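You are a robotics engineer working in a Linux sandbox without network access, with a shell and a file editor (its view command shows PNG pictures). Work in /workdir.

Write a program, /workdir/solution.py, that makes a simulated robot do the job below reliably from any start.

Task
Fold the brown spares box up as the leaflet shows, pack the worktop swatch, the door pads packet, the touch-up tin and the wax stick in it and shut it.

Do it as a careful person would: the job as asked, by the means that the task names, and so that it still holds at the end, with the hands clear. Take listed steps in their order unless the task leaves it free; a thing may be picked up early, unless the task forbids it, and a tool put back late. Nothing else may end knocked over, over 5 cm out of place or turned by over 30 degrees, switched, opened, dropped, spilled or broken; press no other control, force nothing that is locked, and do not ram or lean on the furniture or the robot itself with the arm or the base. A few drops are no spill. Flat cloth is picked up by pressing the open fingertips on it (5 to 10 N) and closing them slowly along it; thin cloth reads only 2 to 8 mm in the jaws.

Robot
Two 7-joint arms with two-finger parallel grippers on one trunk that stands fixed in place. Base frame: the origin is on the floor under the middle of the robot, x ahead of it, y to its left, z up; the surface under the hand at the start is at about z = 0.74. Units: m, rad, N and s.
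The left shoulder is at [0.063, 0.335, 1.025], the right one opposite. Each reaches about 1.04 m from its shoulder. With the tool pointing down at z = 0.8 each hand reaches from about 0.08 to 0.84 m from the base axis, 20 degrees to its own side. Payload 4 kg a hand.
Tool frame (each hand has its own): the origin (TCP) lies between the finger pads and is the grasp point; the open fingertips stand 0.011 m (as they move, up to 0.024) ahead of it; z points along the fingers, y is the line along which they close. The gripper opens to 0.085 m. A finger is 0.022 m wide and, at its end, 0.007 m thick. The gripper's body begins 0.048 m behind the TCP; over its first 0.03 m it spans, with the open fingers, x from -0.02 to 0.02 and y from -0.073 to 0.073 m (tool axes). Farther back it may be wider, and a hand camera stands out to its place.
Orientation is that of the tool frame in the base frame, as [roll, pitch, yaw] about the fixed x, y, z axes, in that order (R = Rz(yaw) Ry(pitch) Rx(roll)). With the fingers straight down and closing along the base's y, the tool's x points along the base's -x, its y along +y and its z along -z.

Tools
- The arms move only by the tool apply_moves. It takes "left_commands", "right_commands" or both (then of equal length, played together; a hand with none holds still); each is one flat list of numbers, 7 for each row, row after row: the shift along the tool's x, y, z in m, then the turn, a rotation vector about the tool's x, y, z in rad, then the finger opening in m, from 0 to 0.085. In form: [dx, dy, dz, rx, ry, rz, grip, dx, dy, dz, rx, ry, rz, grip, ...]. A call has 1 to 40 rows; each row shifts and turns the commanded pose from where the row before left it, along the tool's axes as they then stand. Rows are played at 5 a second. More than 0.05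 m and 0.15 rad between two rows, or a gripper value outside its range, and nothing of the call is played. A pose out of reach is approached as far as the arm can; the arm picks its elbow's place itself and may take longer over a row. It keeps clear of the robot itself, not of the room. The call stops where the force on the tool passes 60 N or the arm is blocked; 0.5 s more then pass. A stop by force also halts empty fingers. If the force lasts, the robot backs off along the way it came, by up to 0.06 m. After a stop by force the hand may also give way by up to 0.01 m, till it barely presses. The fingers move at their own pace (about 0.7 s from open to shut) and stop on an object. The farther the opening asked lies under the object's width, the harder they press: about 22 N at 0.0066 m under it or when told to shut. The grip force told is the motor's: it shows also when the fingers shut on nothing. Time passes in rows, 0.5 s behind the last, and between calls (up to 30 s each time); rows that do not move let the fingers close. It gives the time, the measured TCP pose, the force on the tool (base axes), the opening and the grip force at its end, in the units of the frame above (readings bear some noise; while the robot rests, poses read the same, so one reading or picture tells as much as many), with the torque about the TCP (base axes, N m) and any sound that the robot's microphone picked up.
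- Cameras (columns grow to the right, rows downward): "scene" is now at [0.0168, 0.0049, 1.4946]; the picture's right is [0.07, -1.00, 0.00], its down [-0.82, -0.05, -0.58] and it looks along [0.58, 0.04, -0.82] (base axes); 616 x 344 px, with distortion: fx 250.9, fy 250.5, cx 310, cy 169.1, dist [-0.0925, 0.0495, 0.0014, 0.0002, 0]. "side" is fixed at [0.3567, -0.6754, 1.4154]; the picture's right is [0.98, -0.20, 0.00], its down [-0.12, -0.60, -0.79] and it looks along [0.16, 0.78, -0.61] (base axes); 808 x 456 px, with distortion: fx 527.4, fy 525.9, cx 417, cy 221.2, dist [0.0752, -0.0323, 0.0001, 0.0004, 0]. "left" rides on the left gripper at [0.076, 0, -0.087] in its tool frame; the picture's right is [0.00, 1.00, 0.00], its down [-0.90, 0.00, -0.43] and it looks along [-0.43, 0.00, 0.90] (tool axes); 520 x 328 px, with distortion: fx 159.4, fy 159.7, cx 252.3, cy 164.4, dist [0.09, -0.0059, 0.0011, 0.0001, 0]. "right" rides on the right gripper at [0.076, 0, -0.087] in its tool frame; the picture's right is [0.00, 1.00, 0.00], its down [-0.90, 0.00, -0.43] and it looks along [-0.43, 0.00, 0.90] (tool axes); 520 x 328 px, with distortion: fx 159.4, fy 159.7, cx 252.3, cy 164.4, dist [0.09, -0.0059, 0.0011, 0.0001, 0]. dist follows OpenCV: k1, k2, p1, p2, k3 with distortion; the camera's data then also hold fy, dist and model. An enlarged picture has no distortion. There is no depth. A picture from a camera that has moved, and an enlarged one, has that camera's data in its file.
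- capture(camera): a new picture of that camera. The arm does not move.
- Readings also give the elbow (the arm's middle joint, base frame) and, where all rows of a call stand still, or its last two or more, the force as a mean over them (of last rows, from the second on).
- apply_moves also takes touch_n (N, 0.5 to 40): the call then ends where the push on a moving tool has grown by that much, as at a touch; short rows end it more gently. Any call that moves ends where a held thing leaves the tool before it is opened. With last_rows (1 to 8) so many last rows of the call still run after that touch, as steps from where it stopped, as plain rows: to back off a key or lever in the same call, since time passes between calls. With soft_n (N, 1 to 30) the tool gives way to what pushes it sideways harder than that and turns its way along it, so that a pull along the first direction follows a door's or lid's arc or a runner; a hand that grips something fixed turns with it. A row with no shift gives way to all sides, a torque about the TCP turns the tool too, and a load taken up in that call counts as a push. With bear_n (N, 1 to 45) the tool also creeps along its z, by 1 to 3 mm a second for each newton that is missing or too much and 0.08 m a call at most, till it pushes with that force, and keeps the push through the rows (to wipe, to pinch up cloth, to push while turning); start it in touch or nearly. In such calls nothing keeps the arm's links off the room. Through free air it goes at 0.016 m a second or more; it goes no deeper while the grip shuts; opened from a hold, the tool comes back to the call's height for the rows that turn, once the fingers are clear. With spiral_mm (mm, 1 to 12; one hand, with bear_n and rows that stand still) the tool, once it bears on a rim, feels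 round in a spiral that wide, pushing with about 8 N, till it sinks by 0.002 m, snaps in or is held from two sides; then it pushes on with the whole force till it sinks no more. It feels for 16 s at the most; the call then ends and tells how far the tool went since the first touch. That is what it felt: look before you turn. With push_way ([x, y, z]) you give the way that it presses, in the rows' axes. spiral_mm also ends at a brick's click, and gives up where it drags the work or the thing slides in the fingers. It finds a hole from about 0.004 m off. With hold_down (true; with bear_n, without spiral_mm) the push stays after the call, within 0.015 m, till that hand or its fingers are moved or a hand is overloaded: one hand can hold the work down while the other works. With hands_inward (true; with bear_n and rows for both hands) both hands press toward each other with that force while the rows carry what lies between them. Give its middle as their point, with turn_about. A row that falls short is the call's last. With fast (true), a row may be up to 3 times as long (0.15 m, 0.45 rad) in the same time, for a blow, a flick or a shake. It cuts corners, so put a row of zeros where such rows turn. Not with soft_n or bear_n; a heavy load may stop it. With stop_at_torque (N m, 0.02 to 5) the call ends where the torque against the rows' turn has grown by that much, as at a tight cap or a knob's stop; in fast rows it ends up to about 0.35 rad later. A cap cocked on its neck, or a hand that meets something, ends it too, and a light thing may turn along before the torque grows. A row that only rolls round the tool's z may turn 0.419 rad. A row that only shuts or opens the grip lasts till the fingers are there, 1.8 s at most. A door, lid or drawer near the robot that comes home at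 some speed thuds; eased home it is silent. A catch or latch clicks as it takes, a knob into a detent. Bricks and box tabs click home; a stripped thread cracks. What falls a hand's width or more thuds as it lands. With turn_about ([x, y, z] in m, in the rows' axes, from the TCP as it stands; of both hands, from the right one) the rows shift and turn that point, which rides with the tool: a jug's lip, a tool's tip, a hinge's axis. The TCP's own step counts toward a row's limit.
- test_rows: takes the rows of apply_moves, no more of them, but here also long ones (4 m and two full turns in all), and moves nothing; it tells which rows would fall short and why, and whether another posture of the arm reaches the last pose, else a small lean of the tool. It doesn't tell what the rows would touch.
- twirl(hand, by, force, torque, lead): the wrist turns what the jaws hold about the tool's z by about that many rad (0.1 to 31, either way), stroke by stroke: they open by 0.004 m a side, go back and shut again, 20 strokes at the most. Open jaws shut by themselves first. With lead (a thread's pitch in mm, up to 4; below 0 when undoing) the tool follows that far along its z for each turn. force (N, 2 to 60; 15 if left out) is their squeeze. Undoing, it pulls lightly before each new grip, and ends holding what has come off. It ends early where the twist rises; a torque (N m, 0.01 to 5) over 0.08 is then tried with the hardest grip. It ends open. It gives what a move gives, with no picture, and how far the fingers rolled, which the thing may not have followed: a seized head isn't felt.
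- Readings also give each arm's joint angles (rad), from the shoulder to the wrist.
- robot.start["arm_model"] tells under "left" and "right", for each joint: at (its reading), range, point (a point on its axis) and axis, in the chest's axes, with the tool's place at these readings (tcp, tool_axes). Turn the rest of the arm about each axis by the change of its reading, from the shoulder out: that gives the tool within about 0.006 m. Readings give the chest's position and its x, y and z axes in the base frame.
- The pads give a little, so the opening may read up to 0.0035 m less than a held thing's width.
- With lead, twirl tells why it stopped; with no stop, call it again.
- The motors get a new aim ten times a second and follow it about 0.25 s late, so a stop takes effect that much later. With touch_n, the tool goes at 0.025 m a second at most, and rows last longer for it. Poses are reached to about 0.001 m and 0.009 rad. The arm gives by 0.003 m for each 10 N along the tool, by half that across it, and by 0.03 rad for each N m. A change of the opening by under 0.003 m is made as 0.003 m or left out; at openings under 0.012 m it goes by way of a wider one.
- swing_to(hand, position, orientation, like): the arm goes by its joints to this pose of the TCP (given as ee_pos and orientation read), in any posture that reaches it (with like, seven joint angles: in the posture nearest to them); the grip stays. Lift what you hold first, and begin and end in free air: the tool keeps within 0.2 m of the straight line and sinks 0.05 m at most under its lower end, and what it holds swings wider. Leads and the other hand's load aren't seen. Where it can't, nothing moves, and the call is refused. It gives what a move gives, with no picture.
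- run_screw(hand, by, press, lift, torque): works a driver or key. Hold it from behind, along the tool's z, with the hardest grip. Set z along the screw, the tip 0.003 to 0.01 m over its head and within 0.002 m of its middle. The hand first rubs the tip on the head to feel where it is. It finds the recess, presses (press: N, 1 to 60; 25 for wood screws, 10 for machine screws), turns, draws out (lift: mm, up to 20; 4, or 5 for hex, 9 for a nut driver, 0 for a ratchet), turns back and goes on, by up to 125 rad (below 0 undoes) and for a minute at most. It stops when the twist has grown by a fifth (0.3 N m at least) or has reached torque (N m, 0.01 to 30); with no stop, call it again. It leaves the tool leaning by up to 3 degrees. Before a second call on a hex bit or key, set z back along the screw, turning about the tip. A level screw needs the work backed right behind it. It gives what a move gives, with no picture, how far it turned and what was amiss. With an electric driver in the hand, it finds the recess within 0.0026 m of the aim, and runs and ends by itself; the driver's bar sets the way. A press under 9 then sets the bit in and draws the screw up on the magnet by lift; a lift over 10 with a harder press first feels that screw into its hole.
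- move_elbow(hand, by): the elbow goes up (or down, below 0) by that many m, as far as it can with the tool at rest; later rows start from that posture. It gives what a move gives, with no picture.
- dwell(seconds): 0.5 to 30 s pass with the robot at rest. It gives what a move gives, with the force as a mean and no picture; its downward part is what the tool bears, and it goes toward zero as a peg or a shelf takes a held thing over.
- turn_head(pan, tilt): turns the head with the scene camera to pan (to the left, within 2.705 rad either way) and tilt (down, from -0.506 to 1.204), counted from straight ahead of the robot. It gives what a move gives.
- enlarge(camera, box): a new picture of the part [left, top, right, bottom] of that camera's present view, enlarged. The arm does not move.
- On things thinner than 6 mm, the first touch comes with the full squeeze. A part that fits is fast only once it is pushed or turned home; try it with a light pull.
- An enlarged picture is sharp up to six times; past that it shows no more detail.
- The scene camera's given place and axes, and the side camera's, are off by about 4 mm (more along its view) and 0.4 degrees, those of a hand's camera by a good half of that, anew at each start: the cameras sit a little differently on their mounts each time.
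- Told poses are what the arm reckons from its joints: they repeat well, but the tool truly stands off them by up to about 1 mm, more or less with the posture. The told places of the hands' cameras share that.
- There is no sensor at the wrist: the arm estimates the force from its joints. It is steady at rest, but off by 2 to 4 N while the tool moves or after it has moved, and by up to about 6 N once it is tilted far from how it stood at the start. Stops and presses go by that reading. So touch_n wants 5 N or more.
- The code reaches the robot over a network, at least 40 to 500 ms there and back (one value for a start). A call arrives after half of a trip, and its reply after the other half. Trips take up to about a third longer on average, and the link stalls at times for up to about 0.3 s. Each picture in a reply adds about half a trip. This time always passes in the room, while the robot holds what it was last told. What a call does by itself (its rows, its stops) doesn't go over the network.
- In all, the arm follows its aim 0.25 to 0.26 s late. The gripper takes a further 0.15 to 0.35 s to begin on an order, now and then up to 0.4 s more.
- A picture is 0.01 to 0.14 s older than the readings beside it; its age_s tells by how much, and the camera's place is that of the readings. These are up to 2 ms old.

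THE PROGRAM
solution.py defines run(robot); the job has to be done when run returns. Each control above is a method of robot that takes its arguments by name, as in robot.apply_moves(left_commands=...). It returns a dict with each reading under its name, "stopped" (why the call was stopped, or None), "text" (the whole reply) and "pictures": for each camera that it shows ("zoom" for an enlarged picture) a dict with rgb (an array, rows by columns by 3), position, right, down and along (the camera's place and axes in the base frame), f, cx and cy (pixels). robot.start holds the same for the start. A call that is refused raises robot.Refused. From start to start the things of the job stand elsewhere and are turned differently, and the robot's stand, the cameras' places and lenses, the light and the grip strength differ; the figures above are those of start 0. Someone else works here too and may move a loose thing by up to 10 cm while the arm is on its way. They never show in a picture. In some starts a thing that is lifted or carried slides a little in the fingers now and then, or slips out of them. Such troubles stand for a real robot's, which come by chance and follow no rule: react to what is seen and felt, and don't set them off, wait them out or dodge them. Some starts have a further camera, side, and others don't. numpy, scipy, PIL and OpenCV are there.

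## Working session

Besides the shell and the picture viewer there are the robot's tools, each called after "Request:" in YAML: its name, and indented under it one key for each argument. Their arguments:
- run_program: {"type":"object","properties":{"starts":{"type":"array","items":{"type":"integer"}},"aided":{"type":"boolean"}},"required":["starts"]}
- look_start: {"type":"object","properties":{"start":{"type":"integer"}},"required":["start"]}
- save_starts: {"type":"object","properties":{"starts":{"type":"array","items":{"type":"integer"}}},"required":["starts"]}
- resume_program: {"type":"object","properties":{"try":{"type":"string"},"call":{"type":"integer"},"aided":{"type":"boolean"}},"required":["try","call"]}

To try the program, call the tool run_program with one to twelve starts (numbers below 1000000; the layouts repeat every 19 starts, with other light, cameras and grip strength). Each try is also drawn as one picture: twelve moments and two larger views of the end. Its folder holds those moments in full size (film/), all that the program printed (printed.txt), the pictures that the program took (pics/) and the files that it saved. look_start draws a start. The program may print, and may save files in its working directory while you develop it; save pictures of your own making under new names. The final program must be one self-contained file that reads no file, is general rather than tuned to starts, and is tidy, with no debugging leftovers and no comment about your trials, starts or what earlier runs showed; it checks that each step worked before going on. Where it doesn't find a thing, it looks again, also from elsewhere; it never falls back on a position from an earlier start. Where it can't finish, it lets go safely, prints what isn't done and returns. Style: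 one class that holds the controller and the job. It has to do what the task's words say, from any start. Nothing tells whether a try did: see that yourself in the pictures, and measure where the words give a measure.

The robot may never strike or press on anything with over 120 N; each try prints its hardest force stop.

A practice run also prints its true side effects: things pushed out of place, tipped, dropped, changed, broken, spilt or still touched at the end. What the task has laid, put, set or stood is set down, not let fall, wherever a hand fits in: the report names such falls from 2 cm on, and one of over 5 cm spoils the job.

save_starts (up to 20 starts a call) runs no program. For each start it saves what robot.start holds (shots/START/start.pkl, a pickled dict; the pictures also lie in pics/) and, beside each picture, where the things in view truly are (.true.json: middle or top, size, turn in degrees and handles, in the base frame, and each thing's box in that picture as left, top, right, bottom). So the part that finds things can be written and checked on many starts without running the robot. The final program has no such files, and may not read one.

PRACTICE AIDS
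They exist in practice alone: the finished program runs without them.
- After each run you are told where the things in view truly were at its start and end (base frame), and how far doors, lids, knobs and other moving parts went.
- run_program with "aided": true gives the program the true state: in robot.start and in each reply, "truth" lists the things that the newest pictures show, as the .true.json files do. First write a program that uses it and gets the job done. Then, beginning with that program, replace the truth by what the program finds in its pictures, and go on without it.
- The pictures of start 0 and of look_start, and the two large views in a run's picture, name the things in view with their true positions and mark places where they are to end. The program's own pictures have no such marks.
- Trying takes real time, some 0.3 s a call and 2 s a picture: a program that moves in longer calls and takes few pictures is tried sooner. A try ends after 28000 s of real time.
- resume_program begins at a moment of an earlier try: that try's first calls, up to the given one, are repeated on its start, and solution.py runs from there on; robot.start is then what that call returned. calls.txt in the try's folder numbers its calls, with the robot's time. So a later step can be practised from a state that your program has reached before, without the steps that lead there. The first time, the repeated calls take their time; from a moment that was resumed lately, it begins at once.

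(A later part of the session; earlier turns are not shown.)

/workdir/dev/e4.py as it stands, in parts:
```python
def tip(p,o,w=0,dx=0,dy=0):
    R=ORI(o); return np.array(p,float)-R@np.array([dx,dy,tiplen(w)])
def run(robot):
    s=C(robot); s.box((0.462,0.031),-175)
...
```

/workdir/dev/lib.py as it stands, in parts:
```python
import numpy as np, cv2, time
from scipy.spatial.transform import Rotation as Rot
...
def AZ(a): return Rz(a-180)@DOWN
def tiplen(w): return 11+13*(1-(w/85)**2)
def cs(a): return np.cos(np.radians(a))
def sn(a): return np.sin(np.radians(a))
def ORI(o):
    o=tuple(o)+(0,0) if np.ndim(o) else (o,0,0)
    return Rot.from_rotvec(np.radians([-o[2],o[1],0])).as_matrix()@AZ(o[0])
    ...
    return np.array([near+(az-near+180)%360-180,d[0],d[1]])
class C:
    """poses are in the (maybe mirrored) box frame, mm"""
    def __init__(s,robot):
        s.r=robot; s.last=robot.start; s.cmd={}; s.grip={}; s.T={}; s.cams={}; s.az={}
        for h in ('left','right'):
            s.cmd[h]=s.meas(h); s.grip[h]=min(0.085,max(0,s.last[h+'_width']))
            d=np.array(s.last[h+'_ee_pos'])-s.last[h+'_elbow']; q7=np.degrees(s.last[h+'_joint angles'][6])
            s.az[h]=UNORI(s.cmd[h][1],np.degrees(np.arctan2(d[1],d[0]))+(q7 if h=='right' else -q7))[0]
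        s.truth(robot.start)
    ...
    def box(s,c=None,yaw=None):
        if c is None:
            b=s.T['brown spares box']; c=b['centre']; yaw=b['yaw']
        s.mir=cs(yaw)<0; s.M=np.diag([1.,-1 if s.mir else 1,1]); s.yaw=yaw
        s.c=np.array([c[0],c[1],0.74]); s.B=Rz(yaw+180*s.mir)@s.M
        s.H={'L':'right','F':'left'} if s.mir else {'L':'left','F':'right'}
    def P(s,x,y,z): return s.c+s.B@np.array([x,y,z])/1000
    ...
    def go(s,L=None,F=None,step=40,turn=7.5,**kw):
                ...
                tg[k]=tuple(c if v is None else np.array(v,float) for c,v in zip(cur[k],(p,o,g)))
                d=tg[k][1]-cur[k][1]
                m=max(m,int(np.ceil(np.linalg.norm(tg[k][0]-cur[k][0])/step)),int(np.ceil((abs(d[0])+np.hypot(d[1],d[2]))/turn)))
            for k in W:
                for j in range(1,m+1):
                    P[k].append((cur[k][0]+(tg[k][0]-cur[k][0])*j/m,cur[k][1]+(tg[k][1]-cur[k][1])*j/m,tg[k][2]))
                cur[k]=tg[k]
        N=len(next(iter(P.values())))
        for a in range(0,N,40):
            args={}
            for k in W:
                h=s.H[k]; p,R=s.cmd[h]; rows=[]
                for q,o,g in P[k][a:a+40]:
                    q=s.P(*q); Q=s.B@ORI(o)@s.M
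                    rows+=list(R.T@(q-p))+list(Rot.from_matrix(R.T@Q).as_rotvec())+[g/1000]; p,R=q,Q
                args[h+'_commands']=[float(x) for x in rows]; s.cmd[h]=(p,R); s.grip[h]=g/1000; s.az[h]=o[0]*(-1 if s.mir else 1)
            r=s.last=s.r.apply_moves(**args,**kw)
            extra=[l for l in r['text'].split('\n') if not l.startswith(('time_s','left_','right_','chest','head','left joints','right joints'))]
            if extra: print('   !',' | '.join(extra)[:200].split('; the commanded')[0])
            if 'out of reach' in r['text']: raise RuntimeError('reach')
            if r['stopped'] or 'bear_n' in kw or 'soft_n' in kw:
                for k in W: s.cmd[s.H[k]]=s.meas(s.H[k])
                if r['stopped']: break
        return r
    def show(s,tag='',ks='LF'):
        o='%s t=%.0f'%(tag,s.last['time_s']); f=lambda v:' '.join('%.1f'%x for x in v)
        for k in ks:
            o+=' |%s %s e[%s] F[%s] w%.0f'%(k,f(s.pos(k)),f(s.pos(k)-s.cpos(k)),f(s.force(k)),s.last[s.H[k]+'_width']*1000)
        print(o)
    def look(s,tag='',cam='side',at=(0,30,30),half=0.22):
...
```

Request:
run_program:
  starts: [0]

```text
start 0: the program ran to its end; ended at 17 s after 12 calls; force stops 0; side effects: none; picture: runs/013_start0/film.png
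truly, at the start (base frame, m): brown spares box middle [0.621, -0.083, 0.741], turned 4.0 degrees; worktop swatch middle [0.398, 0.33, 0.75], turned 101.0 degrees; brown spares box inside top [0.62, -0.082, 0.743], turned 4.0 degrees; door pads packet middle [0.408, -0.027, 0.75], turned -81.0 degrees; touch-up tin middle [0.495, 0.364, 0.753], turned -145.0 degrees; wax stick middle [0.777, 0.341, 0.749], turned -5.0 degrees; brown spares box left side middle [0.502, -0.092, 0.741], turned to 0.0 degrees (shut 90.0, open 0.0); brown spares box left back ear middle [0.494, 0.021, 0.741], turned to 0.0 degrees (shut 90.0, open 0.0); brown spares box left front ear middle [0.51, -0.204, 0.741], turned to -0.0 degrees (shut 90.0, open 0.0); brown spares box back wall middle [0.613, 0.031, 0.741], turned to -0.0 degrees (shut 90.0, open 0.0); brown spares box left lid wing middle [0.497, 0.135, 0.741], turned to 0.0 degrees (shut 90.0, open 0.0); brown spares box lid flap middle [0.598, 0.244, 0.741], turned to 0.0 degrees (shut 90.0, open 0.0); brown spares box front wall middle [0.628, -0.197, 0.741], turned to -0.0 degrees (shut 90.0, open 0.0); brown spares box wall top middle [0.63, -0.228, 0.741], turned to -0.0 degrees (shut 90.0, open 0.0); brown spares box lid middle [0.605, 0.139, 0.741], turned to 0.0 degrees (shut 90.0, open 0.0); brown spares box inner wall middle [0.633, -0.259, 0.741], turned to -0.0 degrees (shut 90.0, open 0.0)
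truly, at the end (base frame, m): brown spares box middle [0.621, -0.083, 0.741], turned 4.0 degrees; worktop swatch middle [0.398, 0.33, 0.75], turned 101.0 degrees; brown spares box inside top [0.62, -0.082, 0.743], turned 4.0 degrees; door pads packet middle [0.408, -0.027, 0.75], turned -81.0 degrees; touch-up tin middle [0.495, 0.364, 0.753], turned -145.0 degrees; wax stick middle [0.777, 0.341, 0.749], turned -5.0 degrees; brown spares box left front ear middle [0.51, -0.204, 0.741], turned to -0.0 degrees (shut 90.0, open 0.0); brown spares box left side middle [0.502, -0.092, 0.741], turned to 0.0 degrees (shut 90.0, open 0.0); brown spares box wall top middle [0.63, -0.228, 0.741], turned to -0.0 degrees (shut 90.0, open 0.0); brown spares box front wall middle [0.628, -0.197, 0.741], turned to -0.0 degrees (shut 90.0, open 0.0); brown spares box inner wall middle [0.633, -0.259, 0.741], turned to -0.0 degrees (shut 90.0, open 0.0); brown spares box lid flap middle [0.598, 0.244, 0.741], turned to 0.0 degrees (shut 90.0, open 0.0); brown spares box left back ear middle [0.494, 0.021, 0.741], turned to 0.0 degrees (shut 90.0, open 0.0); brown spares box left lid wing middle [0.497, 0.135, 0.741], turned to 0.0 degrees (shut 90.0, open 0.0); brown spares box right front ear middle [0.747, -0.188, 0.741], turned to -0.0 degrees (shut 90.0, open 0.0); brown spares box back wall middle [0.613, 0.031, 0.741], turned to -0.0 degrees (shut 90.0, open 0.0)
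truly, parts that move: brown spares box left side turns from 90 (shut) to 0 (open) degrees: 0 at the start, 0 to 0 on the way, 0 at the end; brown spares box left back ear turns from 90 (shut) to 0 (open) degrees: 0 at the start, 0 to 0 on the way, 0 at the end; brown spares box left front ear turns from 90 (shut) to 0 (open) degrees: -0 at the start, -0 to -0 on the way, -0 at the end; brown spares box back wall turns from 90 (shut) to 0 (open) degrees: -0 at the start, -0 to -0 on the way, -0 at the end; brown spares box left lid wing turns from 90 (shut) to 0 (open) degrees: 0 at the start, 0 to 0 on the way, 0 at the end; brown spares box lid flap turns from 90 (shut) to 0 (open) degrees: 0 at the start, 0 to 0 on the way, 0 at the end; brown spares box front wall turns from 90 (shut) to 0 (open) degrees: -0 at the start, -0 to -0 on the way, -0 at the end; brown spares box wall top turns from 90 (shut) to 0 (open) degrees: -0 at the start, -0 to -0 on the way, -0 at the end
```

```bash
cd /workdir; d=$(ls -d runs/* | tail -1); ls $d; python3 -c "
import cv2,numpy as np,glob
f=lambda n:cv2.imread(glob.glob('$d/**/g_%s.png'%n,recursive=True)[0])
cv2.imwrite('/tmp/g.png',np.vstack([np.hstack([f('front85'),f('front40')]),np.hstack([f('front0'),f('side0')])]))"
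```

```text
calls.txt
film
film.png
g_front0.png
g_front40.png
g_front85.png
g_side0.png
pics
printed.txt
solution.py
```

View /tmp/g.png

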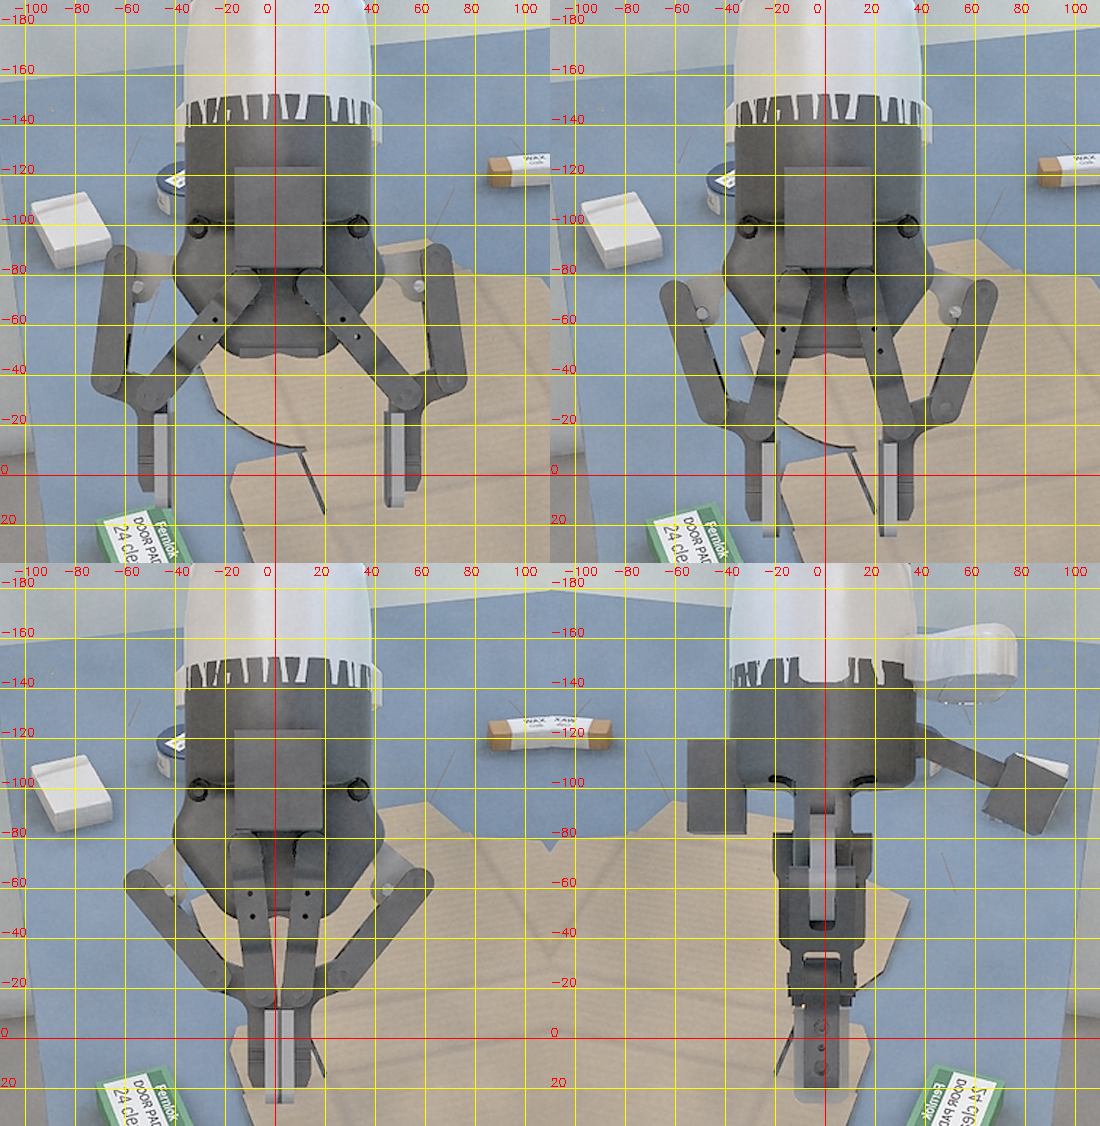

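```bash
cd /workdir
python3 - <<'EOF'
s=open('dev/lib.py').read()
s=s.replace("def tiplen(w): return 11+13*(1-(w/85)**2)","def tiplen(w): return 11+(np.sqrt(57.15**2-(w/2-5)**2)-43.1)*13/13.85")
s=s.replace("class C:","""def tip(p,o,w=0,dx=0,dy=0):
    return (np.array(p,float)-ORI(o)@np.array([dx,dy,tiplen(w)]),o,w)
class C:""")
s+='''    def relocate(s,tag='',**k):
        r=s.look(tag,**k); t=r['truth']
        b=[x for x in t if x['name']=='brown spares box'][0]
        ax=[np.arctan2(x['axis'][1],x['axis'][0])+(np.pi if 'front' in x['name'] else 0) for x in t if x['name'][17:] in ('back wall','front wall')]
        yaw=np.degrees(ax[0]) if ax else b['yaw']
        s.box(b['centre'],b['yaw']+np.clip((yaw-b['yaw']+180)%360-180,-.5,.5))
'''
open('dev/lib.py','w').write(s)
EOF
cat > dev/st.py <<'EOF'
def sides(s,over=152):
    w=60; O={'L':-180,'F':180}; SG={'L':-1,'F':1}; RISE={'L':-0.1,'F':0.28}
    def wp(k,x,z,f,lean=0):
        return tip((SG[k]*(x+11-0.8*f),0,z-RISE[k]*f),(O[k],SG[k]*lean,0),w)
    def go(pts,**kw): s.go(L=[wp('L',*p) for p in pts],F=[wp('F',*p) for p in pts],**kw)
    s.go(L=(None,-90,w),F=(None,90,w))
    go([(155,130,0)]); go([(154,8,0)])
    go([(152,0,0),(146.7,0,0),(146.7,0,12),(146.7,4,12),(146.7,5,20),(146.2,13,20),(144.5,19,20),(142,25,19)],step=2.5); s.show('broke')
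    go([(152,9,0)],step=3); s.look('rel')
    def arc(a,load=1):
        f=load*min(14,300/(55*max(sn(a),0.1)))
        if a<=90: return (91.6+55*cs(a)+1.5*sn(a),max(1,55*sn(a)-9),f,0)
        return (91.6+46*cs(a)+1.5*sn(a),1.5+45*sn(a)-1.5*cs(a)-0.9*max(0,a-110)/5,f*sn(a),min(20,(a-90)*0.45))
    go([arc(10,0)]+[arc(a) for a in np.arange(15,over+1,5)],step=5); s.show('over')
    s.r.dwell(seconds=5); s.look('held')
    go([arc(a,0) for a in np.arange(over,99,-10)]+[(115,56,0,0),(135,70,0,0),(135,120,0,0)],step=10)
    s.relocate('rel')
def hold(s,k,x,y,o,w=70,n=15):
    s.go(**{k:tip((x,y,100),o,w)}); s.go(**{k:tip((x,y,6),o,w)})
    s.go(**{k:[(None,None,w)]*3},bear_n=n,hold_down=True); s.show('hold',k)
def ear(s,k,sx,sy,side,gap=4):
    """sx: -1 near +1 far; sy: -1 front +1 back"""
    o=(90*sy,0,sy*8); z=30
    R=ORI(o); fy=-sx*np.sign(R[0,1])
    x0=91.6+(z+8)/np.tan(np.radians(side))
    def at(u,v,w,zz=z):
        # u: inner finger's inner face, inward from the side; v: finger middle, outward from the ear's hinge
        return tip((sx*(x0-u),sy*(83.3+v),zz),o,w,0,fy*w/2)
    pts=[at(-30,42,80,100),at(-30,42,80)]
    s.go(**{k:pts}); 
    pts=[at(-14,42,80),at(0,42,80),at(14,38,80),at(28,28,80),at(36,12,80),at(40,-4,76),at(38,-18,66),at(30,-30,50),at(22,-38,34),at(14,-40,20)]
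    s.go(**{k:pts},step=6); s.look('e1')
    s.go(**{k:[at(gap/2+1,-40,gap)]*5}); s.show('pinch',k); s.look('e2')
    s.go(**{k:[at(20,-40,40)]*3+[at(20,-40,40,70),at(20,-40,40,100)]},step=15); s.look('e3')
EOF
cat > dev/e6.py <<'EOF'
def run(robot):
    s=C(robot); s.box()
    sides(s)
    s.go(L=tip((0,150,130),(90,0,15),70),F=tip((0,-150,130),(-90,0,0),70))
    hold(s,'L',0,55,(90,0,15))
    ear(s,'F',-1,-1,s.T['nr_side']['now'])
    ear(s,'F',1,-1,s.T['far_side']['now'])
EOF
cat dev/lib.py dev/st.py dev/e6.py > solution.py
```

```text
(no output)
```

Request:
run_program:
  starts: [14]
  aided: true

```text
start 14: the program ran to its end; ended at 68 s after 29 calls; force stops 0; side effects: spares box is still touched; picture: runs/014_start14/film.png
truly, at the start (base frame, m): brown spares box middle [0.471, 0.035, 0.741], turned -176.0 degrees; worktop swatch middle [0.468, 0.37, 0.75], turned -162.0 degrees; brown spares box inside top [0.471, 0.033, 0.743], turned -176.0 degrees; door pads packet middle [0.54, -0.441, 0.75], turned -119.0 degrees; touch-up tin middle [0.597, 0.271, 0.753], turned -119.0 degrees; wax stick middle [0.755, 0.199, 0.749], turned 65.0 degrees; brown spares box back wall middle [0.478, -0.079, 0.741], turned to -0.0 degrees (shut 90.0, open 0.0); brown spares box right back ear middle [0.359, -0.085, 0.741], turned to 0.0 degrees (shut 90.0, open 0.0); brown spares box lid middle [0.485, -0.188, 0.741], turned to 0.0 degrees (shut 90.0, open 0.0); brown spares box right lid wing middle [0.377, -0.198, 0.741], turned to 0.0 degrees (shut 90.0, open 0.0); brown spares box left back ear middle [0.597, -0.07, 0.741], turned to 0.0 degrees (shut 90.0, open 0.0); brown spares box right side middle [0.352, 0.027, 0.741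], turned to -0.0 degrees (shut 90.0, open 0.0); brown spares box left lid wing middle [0.594, -0.185, 0.741], turned to 0.0 degrees (shut 90.0, open 0.0); brown spares box inner wall middle [0.46, 0.21, 0.741], turned to -0.0 degrees (shut 90.0, open 0.0); brown spares box wall top middle [0.462, 0.18, 0.741], turned to -0.0 degrees (shut 90.0, open 0.0); brown spares box left side middle [0.59, 0.042, 0.741], turned to 0.0 degrees (shut 90.0, open 0.0)
truly, at the end (base frame, m): brown spares box middle [0.488, 0.034, 0.741], turned -177.0 degrees; worktop swatch middle [0.468, 0.37, 0.75], turned -162.0 degrees; brown spares box inside top [0.488, 0.033, 0.743], turned -177.0 degrees; door pads packet middle [0.54, -0.441, 0.75], turned -119.0 degrees; touch-up tin middle [0.597, 0.271, 0.753], turned -119.0 degrees; wax stick middle [0.755, 0.199, 0.749], turned 65.0 degrees; brown spares box back wall middle [0.495, -0.08, 0.741], turned to 0.0 degrees (shut 90.0, open 0.0); brown spares box right side middle [0.395, 0.029, 0.769], turned to 86.9 degrees (shut 90.0, open 0.0); brown spares box right back ear middle [0.395, -0.083, 0.769], turned to -13.4 degrees (shut 90.0, open 0.0); brown spares box left side middle [0.582, 0.04, 0.769], turned to 85.6 degrees (shut 90.0, open 0.0); brown spares box left front ear middle [0.58, 0.152, 0.769], turned to -8.8 degrees (shut 90.0, open 0.0); brown spares box left back ear middle [0.593, -0.072, 0.769], turned to -9.6 degrees (shut 90.0, open 0.0); brown spares box front wall middle [0.482, 0.148, 0.742], turned to 0.0 degrees (shut 90.0, open 0.0); brown spares box lid middle [0.501, -0.189, 0.741], turned to -0.0 degrees (shut 90.0, open 0.0); brown spares box wall top middle [0.48, 0.179, 0.742], turned to 1.1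 degrees (shut 90.0, open 0.0); brown spares box right front ear middle [0.39, 0.141, 0.769], turned to 2.0 degrees (shut 90.0, open 0.0)
truly, parts that move: brown spares box back wall turns from 90 (shut) to 0 (open) degrees: -0 at the start, -0 to -0 on the way, 0 at the end; brown spares box right back ear turns from 90 (shut) to 0 (open) degrees: 0 at the start, -32.2 to 0 on the way, -13.4 at the end; brown spares box lid turns from 90 (shut) to 0 (open) degrees: 0 at the start, 0 to 0 on the way, -0 at the end; brown spares box right lid wing turns from 90 (shut) to 0 (open) degrees: 0 at the start, 0 to 0 on the way, 0 at the end; brown spares box left back ear turns from 90 (shut) to 0 (open) degrees: 0 at the start, -25.7 to 0 on the way, -9.6 at the end; brown spares box right side turns from 90 (shut) to 0 (open) degrees: -0 at the start, -0 to 149.5 on the way, 86.9 at the end; brown spares box left lid wing turns from 90 (shut) to 0 (open) degrees: 0 at the start, 0 to 0 on the way, 0 at the end; brown spares box inner wall turns from 90 (shut) to 0 (open) degrees: -0 at the start, -0 to 0.6 on the way, 0.6 at the end
broke t=14 |L -150.1 0.0 45.1 e[-12.3 0.0 -0.6] F[-19.8 2.8 4.7] w61 |F 151.0 -3.3 44.3 e[13.2 -3.3 5.8] F[16.9 -1.2 2.6] w61
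  LOOK rel [0. 0. 2.] 0 t0 far_side=10 nr_side=11
over t=24 |L -70.1 -0.6 44.9 e[-4.6 -0.6 8.6] F[-11.8 4.1 17.6] w62 |F 71.9 0.1 44.5 e[6.3 0.1 10.3] F[6.2 -2.1 14.7] w61
  LOOK held [0. 0. 1.] 0 t0 far_be=-26 far_fe=-25 far_side=147 nr_be=-32 nr_fe=-32 nr_side=150
   ! stopped in row 4 (left hand): the held thing left the tool
  LOOK rel [0. 0. 1.] 0 t0 far_be=-10 far_fe=-10 far_side=131 nr_be=-13 nr_fe=-13 nr_side=132
hold t=43 |L 0.1 58.5 21.1 e[0.0 0.0 0.0] F[-3.1 2.9 13.2] w71
  LOOK e1 [18.88  2.32  1.  ] 0 t0 TOP=1 far_be=-10 far_side=85 nr_be=-13 nr_fe=2 nr_side=102
pinch t=53 |F -61.7 -47.9 53.4 e[-5.8 -1.3 -0.5] F[-8.4 -3.0 3.9] w6
  LOOK e2 [21.81  3.53  1.  ] 2 t0 TOP=1 far_be=-10 far_side=85 nr_be=-13 nr_fe=2 nr_side=99
  LOOK e3 [21.81  3.53  1.  ] 2 t0 TOP=1 far_be=-10 far_side=85 nr_be=-13 nr_fe=2 nr_side=87
  LOOK e1 [19.88  2.39  1.  ] 2 t0 TOP=1 far_be=-10 far_fe=-9 far_side=116 nr_be=-13 nr_side=87
pinch t=66 |F 97.5 -46.6 57.0 e[3.7 0.0 3.1] F[5.2 -1.6 4.9] w8
  LOOK e2 [16.89  2.18  1.  ] 1 t0 TOP=1 far_be=-10 far_fe=-9 far_side=105 nr_be=-13 nr_side=87
  LOOK e3 [16.89  2.18  1.  ] 1 t0 TOP=1 far_be=-10 far_fe=-9 far_side=86 nr_be=-13 nr_fe=2 nr_side=87
```

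```bash
cd /workdir
python3 - <<'EOF'
s=open('dev/lib.py').read()
s=s.replace("import numpy as np, cv2, time","import numpy as np, cv2, time, re")
s=s.replace("""        for a in range(0,N,40):
            args={}""","""        a=0
        while a<N:
            args={}""")
s=s.replace("""                if r['stopped']: break
""","""                if r['stopped'] and 'held thing' in r['stopped']:
                    a+=max(1,int(re.search(r'row (\\d+)',r['text']).group(1))-1); 
                    rest={k:[(q,o,g) for q,o,g in P[k][min(a,N-1):]] for k in W}
                    return s.go(**rest,step=step,turn=turn,**kw)
                if r['stopped']: break
            a+=40
""")
open('dev/lib.py','w').write(s)
s=open('dev/st.py').read()
s=s[:s.index('def ear(')]+'''def ears(s,sx,k,over=158):
    """k folds its own end's ear on side sx while the other hand grips that side"""
    h='F' if k=='L' else 'L'; sy=1 if k=='L' else -1
    A=84; ho=(-90*sy,sx*(90-A),-sy*15); o=(90*sy,sx*(90-A),sy*10)
    def onside(u,y,r):
        return (sx*(91.6+r*cs(A)-u*sn(A)),y,1.5+r*sn(A)+u*cs(A))
    def at(a,r=27,d=42):
        return tip(onside(d*sn(a)-14.5*cs(a),sy*(83.3+d*cs(a)+14.5*sn(a)),r),o,0)
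    s.go(**{h:[tip(onside(0,-sy*62,85),ho,45),tip(onside(0,-sy*50,28),ho,45)],k:[at(-35,85),at(-35)]},step=25)
    s.go(**{h:[tip(onside(0,-sy*50,28),ho,0)]*4}); s.show('grip')
    s.go(**{k:[at(a) for a in np.arange(-20,over+1,(over+20)/16)]},step=10); s.show('ear'); s.look('held')
    s.go(**{k:[at(a) for a in np.arange(over-15,50,-15)]+[at(55,85)]},step=15)
    s.go(**{h:[(None,None,40)]*3+[tip(onside(0,-sy*62,85),ho,45)]},step=20); s.relocate('rel')
'''
open('dev/st.py','w').write(s)
EOF
cat > dev/e6.py <<'EOF'
def run(robot):
    s=C(robot); s.box()
    sides(s)
    s.go(L=tip((-100,100,130),(90,0,15),45),F=tip((100,-130,130),(-90,0,0),0))
    for sx,k in ((-1,'F'),(-1,'L'),(1,'L'),(1,'F')): ears(s,sx,k)
EOF
cat dev/lib.py dev/st.py dev/e6.py > solution.py
```

```text
(no output)
```

Request:
run_program:
  starts: [14]
  aided: true

```text
start 14: the program ran to its end; ended at 99 s after 41 calls; force stops 0; side effects: none; picture: runs/015_start14/film.png
truly, at the start (base frame, m): brown spares box middle [0.471, 0.035, 0.741], turned -176.0 degrees; worktop swatch middle [0.468, 0.37, 0.75], turned -162.0 degrees; brown spares box inside top [0.471, 0.033, 0.743], turned -176.0 degrees; door pads packet middle [0.54, -0.441, 0.75], turned -119.0 degrees; touch-up tin middle [0.597, 0.271, 0.753], turned -119.0 degrees; wax stick middle [0.755, 0.199, 0.749], turned 65.0 degrees; brown spares box back wall middle [0.478, -0.079, 0.741], turned to -0.0 degrees (shut 90.0, open 0.0); brown spares box right back ear middle [0.359, -0.085, 0.741], turned to 0.0 degrees (shut 90.0, open 0.0); brown spares box lid middle [0.485, -0.188, 0.741], turned to 0.0 degrees (shut 90.0, open 0.0); brown spares box right lid wing middle [0.377, -0.198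, 0.741], turned to 0.0 degrees (shut 90.0, open 0.0); brown spares box left back ear middle [0.597, -0.07, 0.741], turned to 0.0 degrees (shut 90.0, open 0.0); brown spares box right side middle [0.352, 0.027, 0.741], turned to -0.0 degrees (shut 90.0, open 0.0); brown spares box left lid wing middle [0.594, -0.185, 0.741], turned to 0.0 degrees (shut 90.0, open 0.0); brown spares box inner wall middle [0.46, 0.21, 0.741], turned to -0.0 degrees (shut 90.0, open 0.0); brown spares box wall top middle [0.462, 0.18, 0.741], turned to -0.0 degrees (shut 90.0, open 0.0); brown spares box left side middle [0.59, 0.042, 0.741], turned to 0.0 degrees (shut 90.0, open 0.0)
truly, at the end (base frame, m): brown spares box middle [0.473, 0.035, 0.742], turned -176.0 degrees; worktop swatch middle [0.468, 0.37, 0.75], turned -162.0 degrees; brown spares box inside top [0.473, 0.033, 0.743], turned -176.0 degrees; door pads packet middle [0.54, -0.441, 0.75], turned -119.0 degrees; touch-up tin middle [0.597, 0.271, 0.753], turned -119.0 degrees; wax stick middle [0.755, 0.199, 0.749], turned 65.0 degrees; brown spares box left back ear middle [0.545, -0.046, 0.772], turned to 84.4 degrees (shut 90.0, open 0.0); brown spares box left front ear middle [0.532, 0.127, 0.772], turned to 80.8 degrees (shut 90.0, open 0.0); brown spares box left side middle [0.567, 0.042, 0.769], turned to 84.0 degrees (shut 90.0, open 0.0); brown spares box front wall middle [0.464, 0.148, 0.742], turned to 0.1 degrees (shut 90.0, open 0.0); brown spares box wall top middle [0.462, 0.179, 0.742], turned to -0.0 degrees (shut 90.0, open 0.0); brown spares box inner wall middle [0.46, 0.21, 0.742], turned to -0.0 degrees (shut 90.0, open 0.0); brown spares box back wall middle [0.482, -0.079, 0.742], turned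 to -0.0 degrees (shut 90.0, open 0.0); brown spares box right front ear middle [0.401, 0.116, 0.772], turned to 82.9 degrees (shut 90.0, open 0.0); brown spares box right back ear middle [0.415, -0.058, 0.772], turned to 81.3 degrees (shut 90.0, open 0.0); brown spares box left lid wing middle [0.599, -0.183, 0.742], turned to 0.0 degrees (shut 90.0, open 0.0)
truly, parts that move: brown spares box back wall turns from 90 (shut) to 0 (open) degrees: -0 at the start, -0 to 0.1 on the way, -0 at the end; brown spares box right back ear turns from 90 (shut) to 0 (open) degrees: 0 at the start, -36.4 to 160.2 on the way, 81.3 at the end; brown spares box lid turns from 90 (shut) to 0 (open) degrees: 0 at the start, 0 to 0 on the way, 0 at the end; brown spares box right lid wing turns from 90 (shut) to 0 (open) degrees: 0 at the start, 0 to 0 on the way, 0 at the end; brown spares box left back ear turns from 90 (shut) to 0 (open) degrees: 0 at the start, -23.2 to 159.7 on the way, 84.4 at the end; brown spares box right side turns from 90 (shut) to 0 (open) degrees: -0 at the start, -0 to 150.6 on the way, 84 at the end; brown spares box left lid wing turns from 90 (shut) to 0 (open) degrees: 0 at the start, 0 to 0 on the way, 0 at the end; brown spares box inner wall turns from 90 (shut) to 0 (open) degrees: -0 at the start, -0 to -0 on the way, -0 at the end
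broke t=14 |L -149.8 0.5 45.2 e[-12.0 0.5 -0.5] F[-20.0 3.6 5.6] w61 |F 150.8 -3.3 44.9 e[13.0 -3.3 6.4] F[16.4 -1.6 3.2] w60
  LOOK rel [0. 0. 2.] 0 t0 far_side=10 nr_side=11
over t=24 |L -70.6 -1.0 44.8 e[-5.0 -1.0 8.5] F[-13.0 3.0 17.2] w62 |F 71.4 0.1 44.2 e[5.8 0.1 10.0] F[7.4 -1.8 14.1] w61
  LOOK held [-2.   -0.14  1.  ] 0 t0 far_be=-23 far_fe=-23 far_side=146 nr_be=-36 nr_fe=-36 nr_side=151
   ! stopped in row 4 (right hand): the held thing left the tool
  LOOK rel [-2.06  0.86  2.  ] 0 t0 far_be=-8 far_fe=-8 far_side=85 nr_be=-15 nr_fe=-15 nr_side=87
grip t=47 |L -96.7 57.0 52.9 e[0.3 0.8 0.5] F[0.4 -0.6 -0.2] w3 |F -132.4 -112.1 47.8 e[0.3 1.4 -0.3] F[0.2 -0.1 0.7] w0
ear t=52 |L -97.1 57.1 52.9 e[-0.1 0.9 0.5] F[0.1 -0.4 0.2] w3 |F -67.5 -53.5 54.4 e[0.4 0.4 -0.5] F[1.0 -0.7 0.2] w0
  LOOK held [1.93 1.14 2.  ] 1 t0 far_fe=-8 far_side=85 nr_be=-15 nr_fe=162 nr_side=84
  LOOK rel [1.93 1.14 2.  ] 1 t0 far_fe=-8 nr_be=-15 nr_fe=83 nr_side=84
grip t=61 |L -132.9 113.7 48.2 e[-0.2 0.2 0.1] F[-1.9 0.1 1.8] w0 |F -97.0 -55.6 51.9 e[-0.0 0.6 -0.5] F[0.4 0.4 0.0] w3
ear t=65 |L -68.0 54.3 54.8 e[-0.1 0.3 -0.1] F[-0.4 1.4 0.7] w0 |F -97.1 -55.6 51.9 e[-0.1 0.6 -0.5] F[-0.2 -0.4 -0.4] w3
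  LOOK held [ 1.1  -1.95  2.  ] -1 t0 far_be=-8 far_side=85 nr_be=160 nr_fe=83 nr_side=84
  LOOK rel [ 1.1  -1.95  2.  ] -1 t0 far_be=-8 nr_be=81 nr_fe=83 nr_side=84
grip t=76 |L 132.4 115.1 47.0 e[-0.3 1.6 -1.1] F[-0.5 -0.1 1.0] w0 |F 97.5 -56.0 51.9 e[0.4 0.2 -0.5] F[0.2 -1.0 -0.8] w3
ear t=80 |L 68.2 56.1 54.3 e[0.3 2.1 -0.6] F[-2.1 -0.7 0.3] w0 |F 97.2 -56.0 52.0 e[0.2 0.2 -0.4] F[1.1 -0.8 -1.3] w3
  LOOK held [0. 0. 2.] 0 t0 far_be=160 far_fe=-8 far_side=84 nr_be=81 nr_fe=83 nr_side=84
  LOOK rel [0. 0. 2.] 0 t0 far_be=84 far_fe=-8 far_side=84 nr_be=81
grip t=89 |L 97.2 58.5 51.5 e[0.2 2.3 -0.9] F[-1.1 0.6 0.6] w3 |F 132.6 -114.4 47.8 e[-0.1 -0.9 -0.3] F[-0.1 -0.9 -0.2] w0
ear t=93 |L 97.3 58.6 51.6 e[0.3 2.4 -0.8] F[-1.1 1.6 0.9] w3 |F 68.0 -54.0 54.2 e[0.1 -0.0 -0.7] F[-0.3 0.1 -0.6] w0
  LOOK held [0.93 1.07 2.  ] -1 t0 far_be=84 far_fe=158 far_side=84 nr_be=81 nr_fe=83 nr_side=84
  LOOK rel [1.   0.07 2.  ] 0 t0 far_be=84 far_fe=81 far_side=84 nr_be=81 nr_fe=83
```

```bash
cd /workdir
cat >> dev/st.py <<'EOF'
def front(s):
    hold(s,'L',0,35,(90,0,15),n=25)
    W=56; o=(0,0,0); fy=np.sign(ORI(o)[1,1])
    def fin(y,z,w): return tip((0,y,z),o,w,0,fy*w/2)   # inner finger: inner face at y, tip at z
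    def lift(a,f,lap=3):
        y=-86.6-115*cs(a)-1.5*sn(a); z=1.5+115*sn(a)-1.5*cs(a)
        return fin(y-6.5+0.8*f,max(z-lap,-0.3),W)
    s.go(F=[fin(-216,100,W),fin(-216,8,W)])
    s.go(F=[fin(-213,-0.3,W),lift(0,0),lift(0,10)],step=3); s.show('push')
    s.go(F=[lift(a,f) for a,f in ((3,10),(6,10),(10,10),(15,9),(20,8))],step=4); s.show('20'); s.look()
    s.go(F=[lift(a,3/sn(a),4) for a in range(25,86,5)],step=11); s.show('85'); s.look()
    V=np.array([[0,0],[6.5,0],[12.5,6.5]])
    def roll(a,f=7,r=42,clear=None):
        d=np.array([sn(a),cs(a)]); n=np.array([-cs(a),sn(a)])
        c=np.array([-86.6,56.5])+6.6*np.array([sn(a/2),cs(a/2)])+r*d+(1.5-0.8*f)*n
        v=V[np.argmin(V@n+1e-3*V[:,0]*(a>=90))]
        y,z=c-v
        w=W if clear is None else min(W,y+88.1+clear)
        return fin(y,z,w)
    s.go(F=[roll(0,3),roll(10),roll(20),roll(30),roll(45)],step=6); s.show('r45'); s.look()
    s.go(F=[roll(a) for a in (55,65,75,85,95)],step=6); s.show('r95'); s.look()
    s.go(F=[roll(105,clear=8),roll(115,clear=8),roll(125,clear=5),roll(135,clear=3)],step=5); s.show('r135'); s.look()
    s.go(F=[roll(145,3,clear=2),roll(155,0,clear=1),roll(165,0,clear=0)],step=4); s.show('r165'); s.look()
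    s.go(F=[tip((0,-83.3,18),o,0)]*5); s.show('shut'); s.look()
    s.go(F=[tip((0,-83.3,18),o,30)]*3+[tip((0,-83.3,90),o,30)],step=15); s.look('rel')
EOF
cat > dev/e7.py <<'EOF'
def run(robot):
    s=C(robot); s.box((0.473,0.035),-176); s.relocate()
    s.go(L=tip((0,60,120),(90,0,15),70),F=tip((0,-200,120),0,56))
    front(s)
EOF
cat dev/lib.py dev/st.py dev/e7.py > solution.py
```

```text
(no output)
```

Request:
resume_program:
  try: "runs/015_start14"
  call: 41
  aided: true

```text
start 14: the program ran to its end; ended at 130 s after 24 calls; force stops 0; side effects: spares box is still touched; picture: runs/016_start14/film.png
truly, at the start (base frame, m): brown spares box middle [0.471, 0.035, 0.741], turned -176.0 degrees; worktop swatch middle [0.468, 0.37, 0.75], turned -162.0 degrees; brown spares box inside top [0.471, 0.033, 0.743], turned -176.0 degrees; door pads packet middle [0.54, -0.441, 0.75], turned -119.0 degrees; touch-up tin middle [0.597, 0.271, 0.753], turned -119.0 degrees; wax stick middle [0.755, 0.199, 0.749], turned 65.0 degrees; brown spares box back wall middle [0.478, -0.079, 0.741], turned to -0.0 degrees (shut 90.0, open 0.0); brown spares box right back ear middle [0.359, -0.085, 0.741], turned to 0.0 degrees (shut 90.0, open 0.0); brown spares box lid middle [0.485, -0.188, 0.741], turned to 0.0 degrees (shut 90.0, open 0.0); brown spares box right lid wing middle [0.377, -0.198, 0.741], turned to 0.0 degrees (shut 90.0, open 0.0); brown spares box left back ear middle [0.597, -0.07, 0.741], turned to 0.0 degrees (shut 90.0, open 0.0); brown spares box right side middle [0.352, 0.027, 0.741], turned to -0.0 degrees (shut 90.0, open 0.0); brown spares box left lid wing middle [0.594, -0.185, 0.741], turned to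 0.0 degrees (shut 90.0, open 0.0); brown spares box inner wall middle [0.46, 0.21, 0.741], turned to -0.0 degrees (shut 90.0, open 0.0); brown spares box wall top middle [0.462, 0.18, 0.741], turned to -0.0 degrees (shut 90.0, open 0.0); brown spares box left side middle [0.59, 0.042, 0.741], turned to 0.0 degrees (shut 90.0, open 0.0)
truly, at the end (base frame, m): brown spares box middle [0.474, 0.037, 0.741], turned -176.0 degrees; worktop swatch middle [0.468, 0.37, 0.75], turned -162.0 degrees; brown spares box inside top [0.475, 0.035, 0.743], turned -176.0 degrees; door pads packet middle [0.54, -0.441, 0.75], turned -119.0 degrees; touch-up tin middle [0.597, 0.271, 0.753], turned -119.0 degrees; wax stick middle [0.755, 0.199, 0.749], turned 65.0 degrees; brown spares box back wall middle [0.483, -0.077, 0.741], turned to 0.0 degrees (shut 90.0, open 0.0); brown spares box left back ear middle [0.546, -0.044, 0.772], turned to 84.4 degrees (shut 90.0, open 0.0); brown spares box right back ear middle [0.416, -0.056, 0.772], turned to 81.3 degrees (shut 90.0, open 0.0); brown spares box left side middle [0.569, 0.044, 0.769], turned to 84.0 degrees (shut 90.0, open 0.0); brown spares box right front ear middle [0.403, 0.118, 0.772], turned to 82.9 degrees (shut 90.0, open 0.0); brown spares box right side middle [0.38, 0.029, 0.769], turned to 84.0 degrees (shut 90.0, open 0.0); brown spares box left front ear middle [0.533, 0.129, 0.772], turned to 80.8 degrees (shut 90.0, open 0.0); brown spares box front wall middle [0.466, 0.151, 0.742], turned to 0.0 degrees (shut 90.0, open 0.0); brown spares box wall top middle [0.463, 0.181, 0.742], turned to 0.7 degrees (shut 90.0, open 0.0); brown spares box inner wall middle [0.461, 0.212, 0.742], turned to 0.9 degrees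 (shut 90.0, open 0.0)
truly, parts that move: brown spares box back wall turns from 90 (shut) to 0 (open) degrees: -0 at the start, -0 to 0.1 on the way, 0 at the end; brown spares box right back ear turns from 90 (shut) to 0 (open) degrees: 0 at the start, -36.4 to 160.2 on the way, 81.3 at the end; brown spares box lid turns from 90 (shut) to 0 (open) degrees: 0 at the start, 0 to 0 on the way, 0 at the end; brown spares box right lid wing turns from 90 (shut) to 0 (open) degrees: 0 at the start, 0 to 0 on the way, 0 at the end; brown spares box left back ear turns from 90 (shut) to 0 (open) degrees: 0 at the start, -23.2 to 159.7 on the way, 84.4 at the end; brown spares box right side turns from 90 (shut) to 0 (open) degrees: -0 at the start, -0 to 150.6 on the way, 84 at the end; brown spares box left lid wing turns from 90 (shut) to 0 (open) degrees: 0 at the start, 0 to 0 on the way, 0 at the end; brown spares box inner wall turns from 90 (shut) to 0 (open) degrees: -0 at the start, -0 to 0.9 on the way, 0.9 at the end
  LOOK  [0. 0. 2.] 0 t0 far_be=84 far_fe=81 far_side=84 nr_be=81 nr_fe=83
hold t=106 |L 0.8 38.4 20.3 e[0.0 0.0 0.0] F[-5.2 6.2 23.2] w72
push t=110 |L 0.8 38.1 20.2 e[0.0 -0.3 -0.1] F[-5.0 6.2 23.9] w73 |F 0.4 -230.6 19.4 e[0.4 -2.5 0.0] F[0.9 -3.6 2.4] w58
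20 t=113 |L 1.0 37.9 20.3 e[0.2 -0.5 0.0] F[-4.9 5.8 23.9] w73 |F 0.7 -223.8 55.9 e[0.7 -0.6 -0.2] F[0.5 0.4 -0.1] w56
  LOOK  [1.   0.08 1.  ] 0 t0 INNER=1 TOP=1 far_be=84 far_fe=81 far_side=84 nr_be=81 nr_fe=83 nr_side=84
85 t=116 |L 1.2 37.7 20.4 e[0.4 -0.7 0.1] F[-4.4 6.5 23.6] w73 |F -1.0 -130.2 130.9 e[-1.0 0.0 -0.7] F[1.2 -0.5 -0.4] w56
  LOOK  [ 1.08 -0.92  1.  ] 0 t0 INNER=1 TOP=1 far_be=84 far_fe=81 far_side=84 nr_be=81 nr_fe=83 nr_side=84
r45 t=119 |L 1.4 37.4 20.4 e[0.6 -1.0 0.1] F[-4.2 6.2 23.4] w72 |F -0.3 -86.3 108.8 e[-0.3 -0.3 -0.2] F[1.2 -0.3 -0.5] w56
  LOOK  [ 1.08 -0.92  1.  ] 0 t0 INNER=1 TOP=1 far_be=84 far_fe=81 far_side=84 nr_be=81 nr_fe=83 nr_side=84
r95 t=122 |L 1.4 37.2 20.4 e[0.6 -1.2 0.1] F[-4.3 6.0 23.6] w72 |F -0.5 -68.3 72.5 e[-0.5 -0.1 -0.4] F[0.9 -0.7 0.9] w56
  LOOK  [ 1.08 -0.92  1.  ] 0 t0 INNER=1 TOP=1 far_be=84 far_fe=81 far_side=84 nr_be=81 nr_fe=83 nr_side=84
r135 t=124 |L 1.6 37.0 20.1 e[0.8 -1.3 -0.2] F[-4.2 5.7 23.5] w72 |F -0.7 -72.5 48.8 e[-0.7 -0.1 -0.2] F[1.3 0.8 -0.1] w37
  LOOK  [ 1.08 -0.92  1.  ] 0 t0 INNER=1 TOP=1 far_be=84 far_fe=81 far_side=84 nr_be=81 nr_fe=83 nr_side=84
r165 t=126 |L 1.6 36.9 20.1 e[0.8 -1.4 -0.2] F[-4.1 5.7 23.4] w72 |F -0.6 -77.9 41.1 e[-0.6 0.0 -0.0] F[0.9 0.5 -0.1] w20
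  LOOK  [ 1.08 -0.92  1.  ] 0 t0 INNER=1 TOP=1 far_be=84 far_fe=81 far_side=84 nr_be=81 nr_fe=83 nr_side=84
shut t=127 |L 1.7 36.9 20.1 e[0.9 -1.5 -0.2] F[-4.2 5.6 23.4] w72 |F -0.8 -83.2 41.3 e[-0.8 0.1 -0.7] F[1.6 0.5 0.1] w0
  LOOK  [ 1.08 -0.92  1.  ] 0 t0 INNER=1 TOP=1 far_be=84 far_fe=81 far_side=84 nr_be=81 nr_fe=83 nr_side=84
  LOOK rel [ 1.15 -1.92  1.  ] 0 t0 INNER=1 TOP=1 far_be=84 far_fe=81 far_side=84 nr_be=81 nr_fe=83 nr_side=84
```

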